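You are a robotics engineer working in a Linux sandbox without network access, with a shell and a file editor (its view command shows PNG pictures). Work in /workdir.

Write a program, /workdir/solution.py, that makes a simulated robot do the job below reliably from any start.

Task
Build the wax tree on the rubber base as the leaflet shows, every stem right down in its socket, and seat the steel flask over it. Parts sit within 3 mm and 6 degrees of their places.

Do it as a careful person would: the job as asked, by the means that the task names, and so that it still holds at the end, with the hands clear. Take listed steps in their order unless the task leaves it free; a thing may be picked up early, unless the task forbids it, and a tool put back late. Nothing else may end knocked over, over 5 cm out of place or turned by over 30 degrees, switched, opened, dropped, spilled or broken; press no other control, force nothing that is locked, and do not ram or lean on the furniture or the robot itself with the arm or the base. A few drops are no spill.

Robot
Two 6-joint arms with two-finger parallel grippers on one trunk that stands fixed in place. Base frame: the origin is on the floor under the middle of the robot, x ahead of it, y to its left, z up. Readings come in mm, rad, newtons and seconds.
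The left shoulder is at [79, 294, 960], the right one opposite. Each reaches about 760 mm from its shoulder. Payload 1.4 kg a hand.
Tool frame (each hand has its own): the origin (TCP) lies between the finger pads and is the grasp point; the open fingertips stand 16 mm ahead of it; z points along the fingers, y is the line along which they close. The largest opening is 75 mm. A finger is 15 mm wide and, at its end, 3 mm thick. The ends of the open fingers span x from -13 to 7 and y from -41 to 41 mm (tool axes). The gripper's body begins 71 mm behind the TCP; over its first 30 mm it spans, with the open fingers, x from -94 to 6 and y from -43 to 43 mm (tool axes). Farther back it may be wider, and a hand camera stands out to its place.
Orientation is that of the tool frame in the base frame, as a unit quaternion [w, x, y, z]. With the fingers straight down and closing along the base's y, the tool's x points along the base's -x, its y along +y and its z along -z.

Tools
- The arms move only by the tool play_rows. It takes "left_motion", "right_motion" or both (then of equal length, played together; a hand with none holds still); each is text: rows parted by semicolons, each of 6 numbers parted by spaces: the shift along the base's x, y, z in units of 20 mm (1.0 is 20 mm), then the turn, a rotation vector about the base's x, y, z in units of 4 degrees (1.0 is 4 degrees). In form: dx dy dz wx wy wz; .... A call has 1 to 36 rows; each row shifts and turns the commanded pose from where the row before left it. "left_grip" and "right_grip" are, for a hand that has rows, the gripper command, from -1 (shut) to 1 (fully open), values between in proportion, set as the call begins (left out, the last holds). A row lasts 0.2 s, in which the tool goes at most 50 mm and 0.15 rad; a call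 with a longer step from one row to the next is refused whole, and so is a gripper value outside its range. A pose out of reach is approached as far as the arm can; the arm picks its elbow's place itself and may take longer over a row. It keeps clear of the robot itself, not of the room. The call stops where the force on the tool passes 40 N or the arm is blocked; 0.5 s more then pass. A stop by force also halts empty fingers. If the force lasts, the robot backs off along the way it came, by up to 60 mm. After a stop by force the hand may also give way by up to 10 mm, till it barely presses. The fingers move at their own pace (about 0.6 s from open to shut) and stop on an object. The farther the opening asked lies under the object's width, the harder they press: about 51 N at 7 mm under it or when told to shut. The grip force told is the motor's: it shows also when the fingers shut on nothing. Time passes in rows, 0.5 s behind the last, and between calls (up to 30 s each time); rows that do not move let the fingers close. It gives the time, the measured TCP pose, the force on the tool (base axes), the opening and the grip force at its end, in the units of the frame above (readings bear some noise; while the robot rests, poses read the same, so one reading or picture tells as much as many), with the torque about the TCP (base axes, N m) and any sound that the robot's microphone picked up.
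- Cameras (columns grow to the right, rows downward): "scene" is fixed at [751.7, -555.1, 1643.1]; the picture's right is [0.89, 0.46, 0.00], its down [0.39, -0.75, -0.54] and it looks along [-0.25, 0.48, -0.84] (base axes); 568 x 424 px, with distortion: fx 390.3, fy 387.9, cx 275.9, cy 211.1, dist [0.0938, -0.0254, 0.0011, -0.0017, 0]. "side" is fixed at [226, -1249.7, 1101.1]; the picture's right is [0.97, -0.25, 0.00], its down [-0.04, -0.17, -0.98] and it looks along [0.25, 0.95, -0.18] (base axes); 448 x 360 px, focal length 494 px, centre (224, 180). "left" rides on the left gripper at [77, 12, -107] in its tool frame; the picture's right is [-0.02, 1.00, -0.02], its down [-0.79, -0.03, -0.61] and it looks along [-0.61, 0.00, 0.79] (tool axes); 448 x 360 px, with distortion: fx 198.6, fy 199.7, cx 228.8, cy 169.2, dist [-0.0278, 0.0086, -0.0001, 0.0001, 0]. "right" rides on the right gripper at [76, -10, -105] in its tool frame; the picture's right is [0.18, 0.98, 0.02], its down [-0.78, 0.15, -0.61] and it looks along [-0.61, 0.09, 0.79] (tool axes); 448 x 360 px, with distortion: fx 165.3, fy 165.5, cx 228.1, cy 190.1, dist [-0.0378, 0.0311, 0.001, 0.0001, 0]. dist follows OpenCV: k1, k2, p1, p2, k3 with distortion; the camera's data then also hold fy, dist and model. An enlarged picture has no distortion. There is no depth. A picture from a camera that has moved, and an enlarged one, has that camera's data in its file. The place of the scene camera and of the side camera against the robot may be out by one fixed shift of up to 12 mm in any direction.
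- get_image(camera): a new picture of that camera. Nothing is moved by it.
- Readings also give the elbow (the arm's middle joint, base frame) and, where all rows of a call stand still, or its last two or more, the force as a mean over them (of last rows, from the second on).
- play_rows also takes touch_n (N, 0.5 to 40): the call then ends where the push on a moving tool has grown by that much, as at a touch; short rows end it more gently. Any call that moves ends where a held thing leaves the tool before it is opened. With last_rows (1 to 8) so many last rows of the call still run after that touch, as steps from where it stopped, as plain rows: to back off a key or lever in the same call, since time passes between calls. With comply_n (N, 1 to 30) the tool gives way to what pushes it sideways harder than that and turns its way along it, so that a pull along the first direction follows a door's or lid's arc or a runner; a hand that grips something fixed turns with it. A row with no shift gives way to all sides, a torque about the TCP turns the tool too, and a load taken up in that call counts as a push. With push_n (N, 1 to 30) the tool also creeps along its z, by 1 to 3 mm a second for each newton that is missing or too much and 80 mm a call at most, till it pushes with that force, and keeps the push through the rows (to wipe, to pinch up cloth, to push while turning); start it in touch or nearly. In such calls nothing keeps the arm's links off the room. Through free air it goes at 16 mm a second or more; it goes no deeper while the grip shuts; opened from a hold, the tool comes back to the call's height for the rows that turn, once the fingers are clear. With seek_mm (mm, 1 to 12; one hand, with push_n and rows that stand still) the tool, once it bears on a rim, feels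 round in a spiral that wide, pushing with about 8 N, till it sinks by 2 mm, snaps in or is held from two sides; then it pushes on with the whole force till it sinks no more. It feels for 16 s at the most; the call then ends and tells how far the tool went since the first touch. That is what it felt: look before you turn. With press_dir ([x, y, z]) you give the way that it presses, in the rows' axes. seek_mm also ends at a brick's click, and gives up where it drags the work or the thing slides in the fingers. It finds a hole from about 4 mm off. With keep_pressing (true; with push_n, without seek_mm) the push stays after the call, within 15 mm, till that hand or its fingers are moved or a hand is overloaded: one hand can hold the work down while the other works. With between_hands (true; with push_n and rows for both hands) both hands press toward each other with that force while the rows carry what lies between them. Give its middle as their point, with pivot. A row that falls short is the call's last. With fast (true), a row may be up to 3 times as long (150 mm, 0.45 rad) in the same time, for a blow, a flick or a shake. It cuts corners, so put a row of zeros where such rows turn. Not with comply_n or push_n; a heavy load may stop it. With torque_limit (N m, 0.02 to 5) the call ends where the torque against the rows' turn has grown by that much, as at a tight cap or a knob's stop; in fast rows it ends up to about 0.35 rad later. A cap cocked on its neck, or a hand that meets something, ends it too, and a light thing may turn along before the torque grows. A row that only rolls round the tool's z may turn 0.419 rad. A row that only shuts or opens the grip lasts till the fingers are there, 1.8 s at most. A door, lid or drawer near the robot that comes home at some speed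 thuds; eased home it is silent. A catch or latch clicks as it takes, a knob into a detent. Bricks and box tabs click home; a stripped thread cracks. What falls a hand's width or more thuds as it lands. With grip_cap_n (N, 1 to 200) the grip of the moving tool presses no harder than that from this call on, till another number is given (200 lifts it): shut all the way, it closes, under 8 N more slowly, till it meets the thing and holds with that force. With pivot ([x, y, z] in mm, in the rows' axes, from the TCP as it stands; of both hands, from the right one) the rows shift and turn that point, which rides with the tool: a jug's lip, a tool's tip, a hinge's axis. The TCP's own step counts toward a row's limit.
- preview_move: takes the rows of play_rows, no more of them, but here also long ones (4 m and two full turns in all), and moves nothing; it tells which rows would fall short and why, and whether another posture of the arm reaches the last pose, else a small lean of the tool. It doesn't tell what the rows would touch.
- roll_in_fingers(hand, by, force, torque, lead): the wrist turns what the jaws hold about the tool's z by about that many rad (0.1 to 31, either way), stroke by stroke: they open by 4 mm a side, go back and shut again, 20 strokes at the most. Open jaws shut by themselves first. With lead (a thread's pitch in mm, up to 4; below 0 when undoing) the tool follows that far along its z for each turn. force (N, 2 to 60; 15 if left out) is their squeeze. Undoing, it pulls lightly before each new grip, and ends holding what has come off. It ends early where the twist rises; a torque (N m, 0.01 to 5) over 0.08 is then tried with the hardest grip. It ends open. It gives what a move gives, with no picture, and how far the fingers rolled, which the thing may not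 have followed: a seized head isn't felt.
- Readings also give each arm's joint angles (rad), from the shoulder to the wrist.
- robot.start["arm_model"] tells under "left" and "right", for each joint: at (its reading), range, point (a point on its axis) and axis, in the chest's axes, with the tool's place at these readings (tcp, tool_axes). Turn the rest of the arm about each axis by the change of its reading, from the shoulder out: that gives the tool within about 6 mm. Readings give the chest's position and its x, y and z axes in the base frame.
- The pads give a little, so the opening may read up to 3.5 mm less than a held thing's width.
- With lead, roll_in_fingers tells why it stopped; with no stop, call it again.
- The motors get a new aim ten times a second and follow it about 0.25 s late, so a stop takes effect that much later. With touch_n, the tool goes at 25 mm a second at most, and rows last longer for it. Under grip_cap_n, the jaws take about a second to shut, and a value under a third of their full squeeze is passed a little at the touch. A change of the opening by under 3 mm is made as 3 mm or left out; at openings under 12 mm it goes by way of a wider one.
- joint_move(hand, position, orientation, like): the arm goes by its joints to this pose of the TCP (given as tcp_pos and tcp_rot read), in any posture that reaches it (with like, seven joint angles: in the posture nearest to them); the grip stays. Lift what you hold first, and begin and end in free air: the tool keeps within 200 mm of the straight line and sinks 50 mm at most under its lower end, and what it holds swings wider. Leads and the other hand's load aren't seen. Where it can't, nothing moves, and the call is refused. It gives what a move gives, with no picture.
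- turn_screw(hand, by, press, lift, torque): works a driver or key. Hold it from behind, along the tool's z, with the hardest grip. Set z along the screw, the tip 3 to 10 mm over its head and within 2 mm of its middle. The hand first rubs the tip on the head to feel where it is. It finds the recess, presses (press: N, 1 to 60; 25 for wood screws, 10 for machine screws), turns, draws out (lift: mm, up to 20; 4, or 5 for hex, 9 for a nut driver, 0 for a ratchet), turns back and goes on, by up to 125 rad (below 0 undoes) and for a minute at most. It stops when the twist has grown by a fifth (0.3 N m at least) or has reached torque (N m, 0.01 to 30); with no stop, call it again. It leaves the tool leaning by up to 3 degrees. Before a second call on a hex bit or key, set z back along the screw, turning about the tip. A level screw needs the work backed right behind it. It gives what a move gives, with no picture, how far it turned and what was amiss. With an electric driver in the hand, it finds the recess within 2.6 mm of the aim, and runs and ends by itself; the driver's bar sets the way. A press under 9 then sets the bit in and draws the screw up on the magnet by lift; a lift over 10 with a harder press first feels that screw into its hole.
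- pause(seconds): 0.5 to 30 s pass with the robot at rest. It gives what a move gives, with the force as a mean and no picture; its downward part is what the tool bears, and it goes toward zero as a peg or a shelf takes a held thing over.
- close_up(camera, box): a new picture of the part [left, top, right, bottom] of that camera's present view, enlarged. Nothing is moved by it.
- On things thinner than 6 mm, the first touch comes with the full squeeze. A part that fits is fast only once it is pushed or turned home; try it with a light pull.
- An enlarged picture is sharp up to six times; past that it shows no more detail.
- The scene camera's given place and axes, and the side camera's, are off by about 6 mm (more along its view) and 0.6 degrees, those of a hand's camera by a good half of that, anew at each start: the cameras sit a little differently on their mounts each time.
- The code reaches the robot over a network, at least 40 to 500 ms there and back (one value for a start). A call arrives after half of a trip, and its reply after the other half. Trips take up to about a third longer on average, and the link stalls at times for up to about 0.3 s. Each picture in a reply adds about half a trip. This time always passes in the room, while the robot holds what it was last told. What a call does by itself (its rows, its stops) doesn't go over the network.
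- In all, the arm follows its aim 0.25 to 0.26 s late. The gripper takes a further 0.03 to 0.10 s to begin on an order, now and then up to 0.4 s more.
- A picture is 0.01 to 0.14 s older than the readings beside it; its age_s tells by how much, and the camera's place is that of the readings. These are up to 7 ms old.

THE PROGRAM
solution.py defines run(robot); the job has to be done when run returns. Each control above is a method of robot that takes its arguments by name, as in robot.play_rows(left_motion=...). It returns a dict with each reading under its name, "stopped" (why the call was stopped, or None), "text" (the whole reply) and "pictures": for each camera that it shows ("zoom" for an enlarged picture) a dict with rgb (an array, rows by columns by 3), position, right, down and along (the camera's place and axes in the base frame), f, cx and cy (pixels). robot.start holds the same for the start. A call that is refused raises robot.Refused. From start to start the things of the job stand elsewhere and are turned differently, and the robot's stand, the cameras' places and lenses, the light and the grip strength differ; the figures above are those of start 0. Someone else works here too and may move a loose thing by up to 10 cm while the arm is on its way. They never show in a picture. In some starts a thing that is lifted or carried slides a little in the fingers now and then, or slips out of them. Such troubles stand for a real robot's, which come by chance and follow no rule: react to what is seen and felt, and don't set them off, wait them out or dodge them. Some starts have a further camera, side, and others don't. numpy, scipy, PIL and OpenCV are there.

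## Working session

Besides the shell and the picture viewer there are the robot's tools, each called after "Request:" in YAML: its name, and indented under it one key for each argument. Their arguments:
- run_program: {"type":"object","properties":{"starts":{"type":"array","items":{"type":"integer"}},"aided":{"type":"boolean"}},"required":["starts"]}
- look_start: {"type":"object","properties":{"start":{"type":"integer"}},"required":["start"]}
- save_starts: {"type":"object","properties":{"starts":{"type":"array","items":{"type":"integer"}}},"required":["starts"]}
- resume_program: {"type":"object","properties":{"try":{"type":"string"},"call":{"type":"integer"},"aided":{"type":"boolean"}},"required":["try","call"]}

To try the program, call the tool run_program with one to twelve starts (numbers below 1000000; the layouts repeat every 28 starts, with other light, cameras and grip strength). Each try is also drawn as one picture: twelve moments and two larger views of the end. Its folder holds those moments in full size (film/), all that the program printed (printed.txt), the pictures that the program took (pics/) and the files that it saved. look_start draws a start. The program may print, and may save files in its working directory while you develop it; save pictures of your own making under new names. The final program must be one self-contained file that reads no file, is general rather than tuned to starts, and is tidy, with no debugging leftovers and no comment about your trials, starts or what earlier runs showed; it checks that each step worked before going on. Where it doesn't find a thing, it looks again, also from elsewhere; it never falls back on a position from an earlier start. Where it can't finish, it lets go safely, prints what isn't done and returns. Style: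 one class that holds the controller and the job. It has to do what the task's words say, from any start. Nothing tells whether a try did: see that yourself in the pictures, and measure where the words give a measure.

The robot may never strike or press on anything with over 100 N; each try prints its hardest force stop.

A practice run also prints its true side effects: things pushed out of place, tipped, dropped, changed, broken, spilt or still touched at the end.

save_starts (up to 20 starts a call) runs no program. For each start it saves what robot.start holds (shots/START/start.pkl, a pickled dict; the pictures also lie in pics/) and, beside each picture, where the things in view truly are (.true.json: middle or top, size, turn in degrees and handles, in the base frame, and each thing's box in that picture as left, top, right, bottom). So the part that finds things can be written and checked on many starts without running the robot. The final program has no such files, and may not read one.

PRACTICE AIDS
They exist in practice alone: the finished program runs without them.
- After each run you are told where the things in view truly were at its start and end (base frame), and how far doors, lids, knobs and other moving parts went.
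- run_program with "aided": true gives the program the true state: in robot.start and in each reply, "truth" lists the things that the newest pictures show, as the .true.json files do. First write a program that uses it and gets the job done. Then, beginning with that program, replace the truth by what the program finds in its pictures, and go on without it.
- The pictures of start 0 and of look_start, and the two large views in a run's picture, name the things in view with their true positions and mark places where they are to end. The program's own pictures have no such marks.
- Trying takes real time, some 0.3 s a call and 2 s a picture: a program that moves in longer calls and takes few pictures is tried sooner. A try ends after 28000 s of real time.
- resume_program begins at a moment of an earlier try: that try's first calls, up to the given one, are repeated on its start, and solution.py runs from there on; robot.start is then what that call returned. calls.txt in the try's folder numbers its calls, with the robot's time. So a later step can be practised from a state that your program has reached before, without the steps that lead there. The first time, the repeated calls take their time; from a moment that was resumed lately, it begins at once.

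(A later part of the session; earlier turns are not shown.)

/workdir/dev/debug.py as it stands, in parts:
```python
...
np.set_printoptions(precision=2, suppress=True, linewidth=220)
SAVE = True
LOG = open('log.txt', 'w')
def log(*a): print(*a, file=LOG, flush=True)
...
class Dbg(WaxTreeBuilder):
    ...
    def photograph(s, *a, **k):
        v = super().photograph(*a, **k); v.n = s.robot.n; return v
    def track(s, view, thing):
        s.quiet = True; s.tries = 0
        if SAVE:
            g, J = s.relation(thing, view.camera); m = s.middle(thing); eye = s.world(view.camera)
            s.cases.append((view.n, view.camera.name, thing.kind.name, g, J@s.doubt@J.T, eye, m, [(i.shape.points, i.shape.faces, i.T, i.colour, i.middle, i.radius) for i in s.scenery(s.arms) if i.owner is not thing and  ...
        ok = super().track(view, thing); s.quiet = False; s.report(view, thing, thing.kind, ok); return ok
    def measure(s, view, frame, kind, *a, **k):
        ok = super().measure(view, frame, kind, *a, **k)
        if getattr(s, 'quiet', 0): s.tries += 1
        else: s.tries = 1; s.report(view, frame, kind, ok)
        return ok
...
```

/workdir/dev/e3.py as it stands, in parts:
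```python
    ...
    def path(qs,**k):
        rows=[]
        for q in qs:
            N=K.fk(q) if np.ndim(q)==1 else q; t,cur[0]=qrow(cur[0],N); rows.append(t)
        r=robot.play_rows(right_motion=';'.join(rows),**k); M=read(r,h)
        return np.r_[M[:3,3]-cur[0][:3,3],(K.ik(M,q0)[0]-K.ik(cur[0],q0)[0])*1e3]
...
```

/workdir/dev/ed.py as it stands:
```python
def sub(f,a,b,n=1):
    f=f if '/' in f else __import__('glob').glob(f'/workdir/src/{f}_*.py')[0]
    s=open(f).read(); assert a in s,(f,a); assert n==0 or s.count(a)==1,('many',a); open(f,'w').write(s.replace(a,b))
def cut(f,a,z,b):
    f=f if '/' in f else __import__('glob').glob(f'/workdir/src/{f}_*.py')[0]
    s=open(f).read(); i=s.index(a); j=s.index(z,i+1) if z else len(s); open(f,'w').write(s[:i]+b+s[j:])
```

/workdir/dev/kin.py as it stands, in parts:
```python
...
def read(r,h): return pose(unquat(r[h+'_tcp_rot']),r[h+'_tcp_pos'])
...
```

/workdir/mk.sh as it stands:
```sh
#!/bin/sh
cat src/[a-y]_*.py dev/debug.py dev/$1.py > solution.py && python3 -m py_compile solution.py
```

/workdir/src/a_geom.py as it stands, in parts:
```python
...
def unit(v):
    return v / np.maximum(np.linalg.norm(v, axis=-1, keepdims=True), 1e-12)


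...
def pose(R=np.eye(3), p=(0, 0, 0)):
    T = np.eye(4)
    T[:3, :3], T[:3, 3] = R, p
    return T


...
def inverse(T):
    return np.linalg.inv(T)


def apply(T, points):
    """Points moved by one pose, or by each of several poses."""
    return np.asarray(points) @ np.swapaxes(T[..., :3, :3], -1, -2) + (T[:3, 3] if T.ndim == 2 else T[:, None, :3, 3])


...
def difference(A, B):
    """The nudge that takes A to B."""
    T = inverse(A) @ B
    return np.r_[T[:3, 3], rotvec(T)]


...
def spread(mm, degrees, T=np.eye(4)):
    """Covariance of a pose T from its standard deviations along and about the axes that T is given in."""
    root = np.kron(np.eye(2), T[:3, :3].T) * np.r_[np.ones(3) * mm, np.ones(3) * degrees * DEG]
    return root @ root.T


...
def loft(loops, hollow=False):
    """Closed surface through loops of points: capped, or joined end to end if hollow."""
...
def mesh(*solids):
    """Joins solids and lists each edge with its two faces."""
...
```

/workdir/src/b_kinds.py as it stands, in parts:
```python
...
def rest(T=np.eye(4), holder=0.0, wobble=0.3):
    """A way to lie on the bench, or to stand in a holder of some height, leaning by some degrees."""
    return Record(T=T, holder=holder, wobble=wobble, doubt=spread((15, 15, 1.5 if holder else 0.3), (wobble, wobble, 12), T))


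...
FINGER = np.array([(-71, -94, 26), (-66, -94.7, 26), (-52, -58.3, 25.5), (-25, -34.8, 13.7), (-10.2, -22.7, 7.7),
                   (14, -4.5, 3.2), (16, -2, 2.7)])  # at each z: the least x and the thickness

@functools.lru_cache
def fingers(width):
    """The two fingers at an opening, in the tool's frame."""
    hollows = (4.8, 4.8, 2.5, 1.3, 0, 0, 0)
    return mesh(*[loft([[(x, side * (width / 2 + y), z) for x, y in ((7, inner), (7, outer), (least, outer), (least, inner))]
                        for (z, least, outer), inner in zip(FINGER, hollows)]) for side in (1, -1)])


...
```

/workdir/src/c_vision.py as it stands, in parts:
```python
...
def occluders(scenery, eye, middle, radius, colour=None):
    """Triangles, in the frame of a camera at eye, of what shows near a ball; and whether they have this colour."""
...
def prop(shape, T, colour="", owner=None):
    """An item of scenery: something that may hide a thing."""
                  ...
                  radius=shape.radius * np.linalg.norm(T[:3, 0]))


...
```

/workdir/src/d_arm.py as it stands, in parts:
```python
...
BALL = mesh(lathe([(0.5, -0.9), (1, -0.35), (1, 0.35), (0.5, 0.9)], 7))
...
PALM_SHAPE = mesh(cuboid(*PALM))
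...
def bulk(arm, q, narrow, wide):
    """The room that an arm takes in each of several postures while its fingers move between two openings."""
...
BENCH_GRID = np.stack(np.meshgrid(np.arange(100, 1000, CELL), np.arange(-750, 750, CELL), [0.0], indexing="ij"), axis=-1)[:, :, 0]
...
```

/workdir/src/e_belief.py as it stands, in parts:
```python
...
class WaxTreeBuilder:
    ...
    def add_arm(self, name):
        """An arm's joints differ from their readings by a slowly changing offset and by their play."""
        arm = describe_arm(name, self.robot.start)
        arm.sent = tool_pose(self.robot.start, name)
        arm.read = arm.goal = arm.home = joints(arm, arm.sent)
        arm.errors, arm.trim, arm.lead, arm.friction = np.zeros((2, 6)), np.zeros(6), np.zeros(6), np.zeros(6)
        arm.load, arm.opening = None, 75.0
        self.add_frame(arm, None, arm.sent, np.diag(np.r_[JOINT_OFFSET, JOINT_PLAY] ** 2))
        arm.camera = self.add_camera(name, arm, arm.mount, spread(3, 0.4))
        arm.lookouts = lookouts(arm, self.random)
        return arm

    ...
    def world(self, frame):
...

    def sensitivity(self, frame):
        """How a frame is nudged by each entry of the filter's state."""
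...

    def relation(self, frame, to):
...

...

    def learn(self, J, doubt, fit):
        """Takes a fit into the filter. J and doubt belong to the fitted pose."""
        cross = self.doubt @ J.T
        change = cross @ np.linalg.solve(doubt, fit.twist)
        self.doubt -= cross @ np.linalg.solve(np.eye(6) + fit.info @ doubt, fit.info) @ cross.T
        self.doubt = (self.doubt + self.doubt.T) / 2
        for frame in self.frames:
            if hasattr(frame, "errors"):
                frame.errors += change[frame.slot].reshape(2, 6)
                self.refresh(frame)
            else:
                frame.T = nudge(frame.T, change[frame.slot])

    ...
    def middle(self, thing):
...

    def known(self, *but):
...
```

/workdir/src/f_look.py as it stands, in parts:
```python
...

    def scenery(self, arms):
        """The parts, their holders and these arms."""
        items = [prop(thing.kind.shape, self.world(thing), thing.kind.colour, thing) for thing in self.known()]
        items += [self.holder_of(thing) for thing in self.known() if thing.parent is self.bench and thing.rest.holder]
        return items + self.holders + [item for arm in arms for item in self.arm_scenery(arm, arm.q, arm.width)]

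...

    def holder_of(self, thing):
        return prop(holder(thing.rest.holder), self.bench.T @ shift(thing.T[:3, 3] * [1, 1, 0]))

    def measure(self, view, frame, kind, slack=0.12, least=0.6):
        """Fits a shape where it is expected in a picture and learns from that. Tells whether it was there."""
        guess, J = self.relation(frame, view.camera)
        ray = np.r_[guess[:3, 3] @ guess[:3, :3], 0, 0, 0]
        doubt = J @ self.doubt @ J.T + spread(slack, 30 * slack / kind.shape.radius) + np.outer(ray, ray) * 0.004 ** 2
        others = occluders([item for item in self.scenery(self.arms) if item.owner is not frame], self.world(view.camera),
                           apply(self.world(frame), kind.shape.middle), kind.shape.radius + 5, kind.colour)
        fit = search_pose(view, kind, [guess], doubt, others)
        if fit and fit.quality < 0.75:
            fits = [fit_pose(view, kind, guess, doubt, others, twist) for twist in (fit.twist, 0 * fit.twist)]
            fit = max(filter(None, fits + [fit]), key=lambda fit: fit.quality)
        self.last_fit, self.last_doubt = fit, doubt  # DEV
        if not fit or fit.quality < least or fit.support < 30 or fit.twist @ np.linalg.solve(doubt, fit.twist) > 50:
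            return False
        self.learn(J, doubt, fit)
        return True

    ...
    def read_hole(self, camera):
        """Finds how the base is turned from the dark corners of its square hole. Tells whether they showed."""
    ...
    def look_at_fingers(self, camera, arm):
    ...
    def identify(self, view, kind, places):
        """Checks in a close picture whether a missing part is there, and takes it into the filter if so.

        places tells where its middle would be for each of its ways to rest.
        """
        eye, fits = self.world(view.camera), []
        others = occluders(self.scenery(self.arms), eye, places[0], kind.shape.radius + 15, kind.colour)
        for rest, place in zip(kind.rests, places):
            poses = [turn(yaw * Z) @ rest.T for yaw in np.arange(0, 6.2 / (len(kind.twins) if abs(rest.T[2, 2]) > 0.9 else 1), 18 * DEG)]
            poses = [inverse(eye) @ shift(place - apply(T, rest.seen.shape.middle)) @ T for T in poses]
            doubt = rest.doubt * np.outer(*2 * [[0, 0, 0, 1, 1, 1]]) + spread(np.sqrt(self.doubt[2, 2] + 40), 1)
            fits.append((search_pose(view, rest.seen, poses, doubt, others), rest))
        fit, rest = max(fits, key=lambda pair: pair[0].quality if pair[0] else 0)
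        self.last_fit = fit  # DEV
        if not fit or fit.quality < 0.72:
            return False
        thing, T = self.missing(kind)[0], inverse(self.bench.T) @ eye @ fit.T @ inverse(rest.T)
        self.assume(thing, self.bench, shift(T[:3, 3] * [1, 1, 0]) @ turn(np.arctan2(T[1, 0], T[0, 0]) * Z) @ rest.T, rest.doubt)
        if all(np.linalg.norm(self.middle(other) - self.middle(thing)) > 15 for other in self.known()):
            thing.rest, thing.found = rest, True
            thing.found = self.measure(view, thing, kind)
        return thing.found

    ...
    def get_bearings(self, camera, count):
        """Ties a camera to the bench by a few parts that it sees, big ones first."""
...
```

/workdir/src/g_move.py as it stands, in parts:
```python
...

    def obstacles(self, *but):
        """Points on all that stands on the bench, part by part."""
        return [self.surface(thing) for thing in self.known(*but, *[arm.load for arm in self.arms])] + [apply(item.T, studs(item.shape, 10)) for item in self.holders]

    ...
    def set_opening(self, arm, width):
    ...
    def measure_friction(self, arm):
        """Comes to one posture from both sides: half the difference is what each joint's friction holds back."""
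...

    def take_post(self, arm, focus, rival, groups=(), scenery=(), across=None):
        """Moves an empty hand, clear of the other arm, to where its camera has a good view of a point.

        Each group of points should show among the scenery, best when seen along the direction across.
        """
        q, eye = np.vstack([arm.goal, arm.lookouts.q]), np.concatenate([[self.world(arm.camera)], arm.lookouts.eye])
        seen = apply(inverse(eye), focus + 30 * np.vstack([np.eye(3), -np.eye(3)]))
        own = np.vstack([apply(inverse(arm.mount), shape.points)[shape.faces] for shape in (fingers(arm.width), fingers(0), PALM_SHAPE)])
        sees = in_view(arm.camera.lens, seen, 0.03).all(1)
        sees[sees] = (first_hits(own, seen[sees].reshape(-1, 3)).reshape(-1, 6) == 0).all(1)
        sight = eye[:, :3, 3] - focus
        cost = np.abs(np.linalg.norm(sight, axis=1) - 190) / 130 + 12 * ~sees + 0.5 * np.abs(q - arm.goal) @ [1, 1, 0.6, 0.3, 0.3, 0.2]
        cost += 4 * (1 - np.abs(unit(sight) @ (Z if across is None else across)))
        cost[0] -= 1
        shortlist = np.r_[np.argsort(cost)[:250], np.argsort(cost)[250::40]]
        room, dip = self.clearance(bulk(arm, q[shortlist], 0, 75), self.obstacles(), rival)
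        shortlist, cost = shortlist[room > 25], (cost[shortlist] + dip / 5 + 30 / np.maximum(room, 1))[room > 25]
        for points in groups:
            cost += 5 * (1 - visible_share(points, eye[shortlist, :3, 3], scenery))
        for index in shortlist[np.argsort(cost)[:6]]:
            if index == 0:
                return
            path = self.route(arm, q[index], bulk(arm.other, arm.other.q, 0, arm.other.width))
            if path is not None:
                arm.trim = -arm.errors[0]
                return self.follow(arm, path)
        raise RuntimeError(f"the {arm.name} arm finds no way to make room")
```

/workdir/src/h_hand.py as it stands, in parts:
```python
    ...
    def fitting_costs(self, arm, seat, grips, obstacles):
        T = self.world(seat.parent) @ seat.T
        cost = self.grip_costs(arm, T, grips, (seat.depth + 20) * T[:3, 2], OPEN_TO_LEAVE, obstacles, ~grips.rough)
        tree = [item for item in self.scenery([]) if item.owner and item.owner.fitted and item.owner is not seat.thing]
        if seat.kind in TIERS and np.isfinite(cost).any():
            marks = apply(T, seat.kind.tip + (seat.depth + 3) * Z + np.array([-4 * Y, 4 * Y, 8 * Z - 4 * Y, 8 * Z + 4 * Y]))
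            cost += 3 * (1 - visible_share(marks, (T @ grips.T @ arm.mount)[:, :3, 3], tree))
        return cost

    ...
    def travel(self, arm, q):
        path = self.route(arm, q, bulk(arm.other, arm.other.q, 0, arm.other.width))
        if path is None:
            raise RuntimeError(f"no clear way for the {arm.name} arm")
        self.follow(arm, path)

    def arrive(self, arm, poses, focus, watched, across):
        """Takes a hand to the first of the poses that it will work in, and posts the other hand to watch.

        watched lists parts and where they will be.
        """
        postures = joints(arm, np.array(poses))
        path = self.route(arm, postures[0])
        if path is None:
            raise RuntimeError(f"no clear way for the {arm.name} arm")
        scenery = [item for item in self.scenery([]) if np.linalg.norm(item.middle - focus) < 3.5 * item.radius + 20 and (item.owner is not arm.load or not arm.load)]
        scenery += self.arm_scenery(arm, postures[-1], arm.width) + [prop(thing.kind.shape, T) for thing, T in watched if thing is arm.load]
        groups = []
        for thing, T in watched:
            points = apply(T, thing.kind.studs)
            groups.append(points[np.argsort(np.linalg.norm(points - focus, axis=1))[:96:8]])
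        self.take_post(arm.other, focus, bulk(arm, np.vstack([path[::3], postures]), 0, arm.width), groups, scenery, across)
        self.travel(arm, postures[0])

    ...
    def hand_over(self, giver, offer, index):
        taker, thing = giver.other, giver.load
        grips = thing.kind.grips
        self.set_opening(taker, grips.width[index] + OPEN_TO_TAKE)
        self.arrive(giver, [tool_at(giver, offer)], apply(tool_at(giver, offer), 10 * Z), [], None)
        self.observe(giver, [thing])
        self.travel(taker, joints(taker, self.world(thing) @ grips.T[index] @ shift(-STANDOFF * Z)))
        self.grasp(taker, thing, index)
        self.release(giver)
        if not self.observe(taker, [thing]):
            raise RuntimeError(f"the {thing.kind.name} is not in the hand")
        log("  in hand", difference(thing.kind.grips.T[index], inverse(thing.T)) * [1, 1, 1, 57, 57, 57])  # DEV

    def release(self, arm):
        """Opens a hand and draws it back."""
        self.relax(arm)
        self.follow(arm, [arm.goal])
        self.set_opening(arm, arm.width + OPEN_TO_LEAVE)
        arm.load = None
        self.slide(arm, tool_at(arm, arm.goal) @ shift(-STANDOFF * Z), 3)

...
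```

View /workdir/v/a.png

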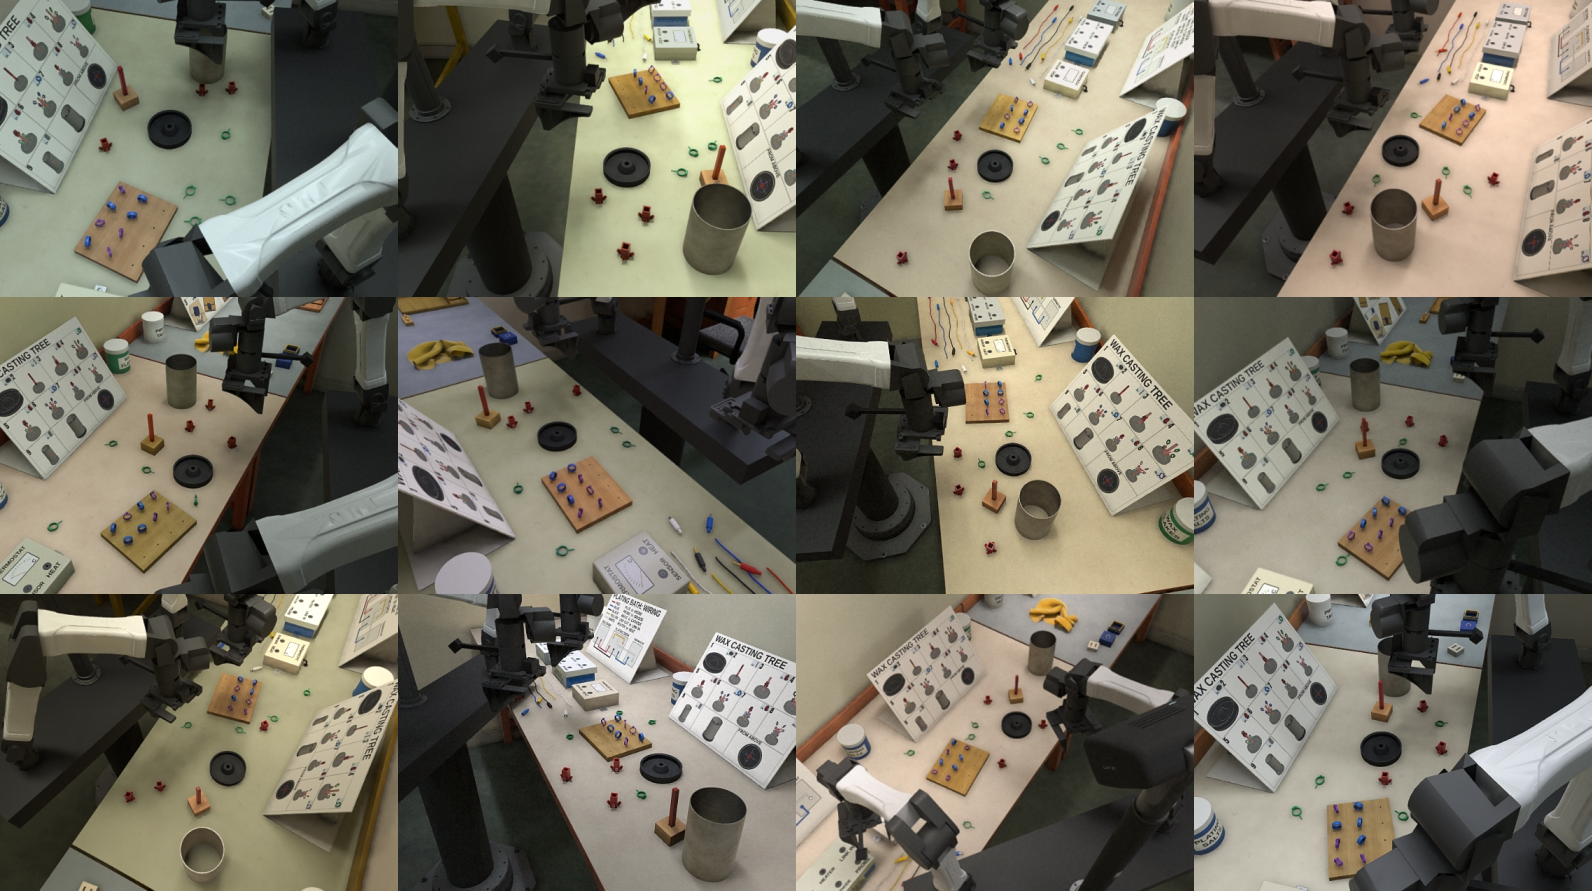

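```bash
cd /workdir && python3 - <<'E'
exec(open('/workdir/dev/ed.py').read())
cut('e','    def learn(','        for frame in self.frames:','''    def learn(self, J, noise, info, pull):
        """Takes a measured pose, in information form, into the filter. J is its sensitivity."""
        cross = self.doubt @ J.T
        gain = cross @ np.linalg.inv(np.eye(6) + info @ (J @ cross + noise))
        change = gain @ pull
        self.doubt -= gain @ info @ cross.T
        self.doubt = (self.doubt + self.doubt.T) / 2
''')
cut('f','    def scenery(','    def holder_of','''    def scenery(self, camera=None):
        """The parts and their holders; for a camera, also the arms. Only its own fingers are just where they are believed."""
        items = [prop(thing.kind.shape, self.world(thing), thing.kind.colour, thing) for thing in self.known()]
        items += [self.holder_of(thing) for thing in self.known() if thing.parent is self.bench and thing.rest.holder]
        for arm in self.arms if camera else ():
            items += self.arm_scenery(arm, arm.q, 0 if camera is arm.camera else 2.5)
        return items + self.holders

    def arm_scenery(self, arm, q, margin):
        body = bulk(arm, q, 0, 0)
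        return ([prop(fingers(arm.width, margin), body.T[0], "black", arm), prop(PALM_SHAPE, body.T[0], "black")]
                + [prop(BALL, pose(radius * np.eye(3), centre), "black") for centre, radius in zip(body.balls[0], body.radii)])

''')
cut('f','    def measure(','        fit = search_pose','''    def measure(self, view, frame, kind, slack=0.12, least=0.6):
        """Fits a shape where it is expected in a picture and learns from that. Tells whether it was there.

        A small shape's size tells little of its distance; that is left to a second camera.
        """
        guess, J = self.relation(frame, view.camera)
        depth = np.outer(*2 * [np.r_[guess[:3, 3] @ guess[:3, :3], 0, 0, 0] / kind.shape.radius])
        noise = spread(slack, 30 * slack / kind.shape.radius) + 0.2 ** 2 * depth
        doubt = J @ self.doubt @ J.T + noise
        others = occluders([item for item in self.scenery(view.camera) if item.owner is not frame], self.world(view.camera),
                           apply(self.world(frame), kind.shape.middle), kind.shape.radius + 5, kind.colour)
''')
sub('f','fit.support < 30','fit.support < 20')
sub('f','self.learn(J, doubt, fit)','self.learn(J, noise + depth * (0.1 if kind.colour in ("black", "steel") else 2), fit.info, (np.linalg.inv(doubt) + fit.info) @ fit.twist)')
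sub('f','occluders(self.scenery(self.arms), eye','occluders(self.scenery(view.camera), eye')
sub('h','self.scenery([])','self.scenery()',0)
sub('h','self.arm_scenery(arm, postures[-1], arm.width)','self.arm_scenery(arm, postures[-1], 2.5)')
cut('b','def fingers(','@functools.lru_cache\ndef holder','''def fingers(width, margin=0):
    """The two fingers at an opening, in the tool's frame, with a margin round the pads."""
    hollows = (4.8, 4.8, 2.5, 1.3, 0, 0, 0)
    return mesh(*[loft([[(x, side * (width / 2 + y), z) for x, y in ((7 + margin, inner), (7 + margin, outer), (least, outer), (least, inner))]
                        for (z, least, outer), inner in zip(FINGER + margin * np.array([1, -0.7, 0.3]), hollows)]) for side in (1, -1)])


''')
sub('g','def take_post(self, arm, focus, rival, groups=(), scenery=(), across=None):','def take_post(self, arm, focus, across, distance=190, rival=None, groups=(), scenery=()):')
sub('g','np.linalg.norm(sight, axis=1) - 190)','np.linalg.norm(sight, axis=1) - distance)')
sub('g','(Z if across is None else across)','across')
sub('g','self.obstacles(), rival)\n        shortlist, cost','self.obstacles(), rival or self.body(arm.other))\n        shortlist, cost')
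sub('g','bulk(arm.other, arm.other.q, 0, arm.other.width)','self.body(arm.other)')
sub('h','bulk(arm.other, arm.other.q, 0, arm.other.width)','self.body(arm.other)')
sub('g','    def obstacles(self','''    def body(self, arm):
        return bulk(arm, arm.q, 0, arm.width)

    def obstacles(self''')
sub('h','self.take_post(arm.other, focus, bulk(arm, np.vstack([path[::3], postures]), 0, arm.width), groups, scenery, across)','self.take_post(arm.other, focus, across, 190, bulk(arm, np.vstack([path[::3], postures]), 0, arm.width), groups, scenery)')
sub('h',', [], None)',', [], Z)')
sub('e','arm.load, arm.opening = None, 75.0','arm.load = None')
E
cat > dev/x5.py <<'E'
def freeze(b):
    ix={f:i for i,f in enumerate(b.frames)}
    return dict(doubt=b.doubt.copy(),frames=[dict(T=f.T.copy(),parent=ix.get(f.parent),**{k:np.copy(getattr(f,k)) for k in ('errors','trim','lead','friction','read','goal','sent','width','found') if hasattr(f,k)},**({'rest':f.kind.rests.index(f.rest)} if hasattr(f,'rest') else {})) for f in b.frames])
def main(b):
    W=[]
    def scan(cam):
        b.get_bearings(cam,3); v=b.scan(cam); W.append((cam.name,cv2.resize(v.rgb,tuple(cam.lens.size),interpolation=cv2.INTER_AREA),v.f,v.centre,inverse(b.bench.T)@b.world(cam),[(a.q,a.width) for a in b.arms])); log('missing',cam.name,[t.kind.name for t in b.things if not t.found])
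    for cam in sorted(b.fixed_cameras,key=lambda c:c.name)[:1]: scan(cam)
    for a in b.arms:
        b.look_at_fingers(a.camera,a); b.get_bearings(a.camera,3); b.measure_friction(a); b.set_opening(a,20); b.look_at_fingers(a.camera,a); scan(a.camera)
    P=np.array([b.middle(t) for t in b.known()]); far=P[:,0].max()
    b.clutter[:]=np.where(BENCH_GRID[...,0]>far-50,350,150)
    for a,s in zip(b.arms,(1,-1)):
        for f,d,r in (((P[:,0].mean(),300*s,740),(-.3,.3*s,1),330),((P[:,0].mean(),50*s,740),(-.2,.8*s,1),330),(b.middle(b.base),(0,0,1),190)):
            b.take_post(a,np.array(f),unit(np.array(d)),r); scan(a.camera)
            if r==190: b.read_hole(a.camera)
        if s==1:
            b.take_post(a,np.array([far+100,0,880]),unit(np.array([-1,0,.5])),450)
            for x in (20,150,280): b.photograph(a.camera,(x-20,70,x+168,221))
            log('leaflet',b.robot.n)
        b.travel(a,a.home)
    log('mount',[difference(a.mount,a.camera.T) for a in b.arms])
    print('missing',[t.kind.name for t in b.things if not t.found])
    pickle.dump((freeze(b),W),open('state.pkl','wb'))
E
sed -i 's/s.scenery(s.arms)/s.scenery(view.camera)/; s/^SAVE = True/SAVE = False/' dev/debug.py; ./mk.sh x5; df -h /workdir | tail -1; du -sh runs
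```

```text
/dev/vda        252G  2.5G   79G   4% /
842M	runs
```

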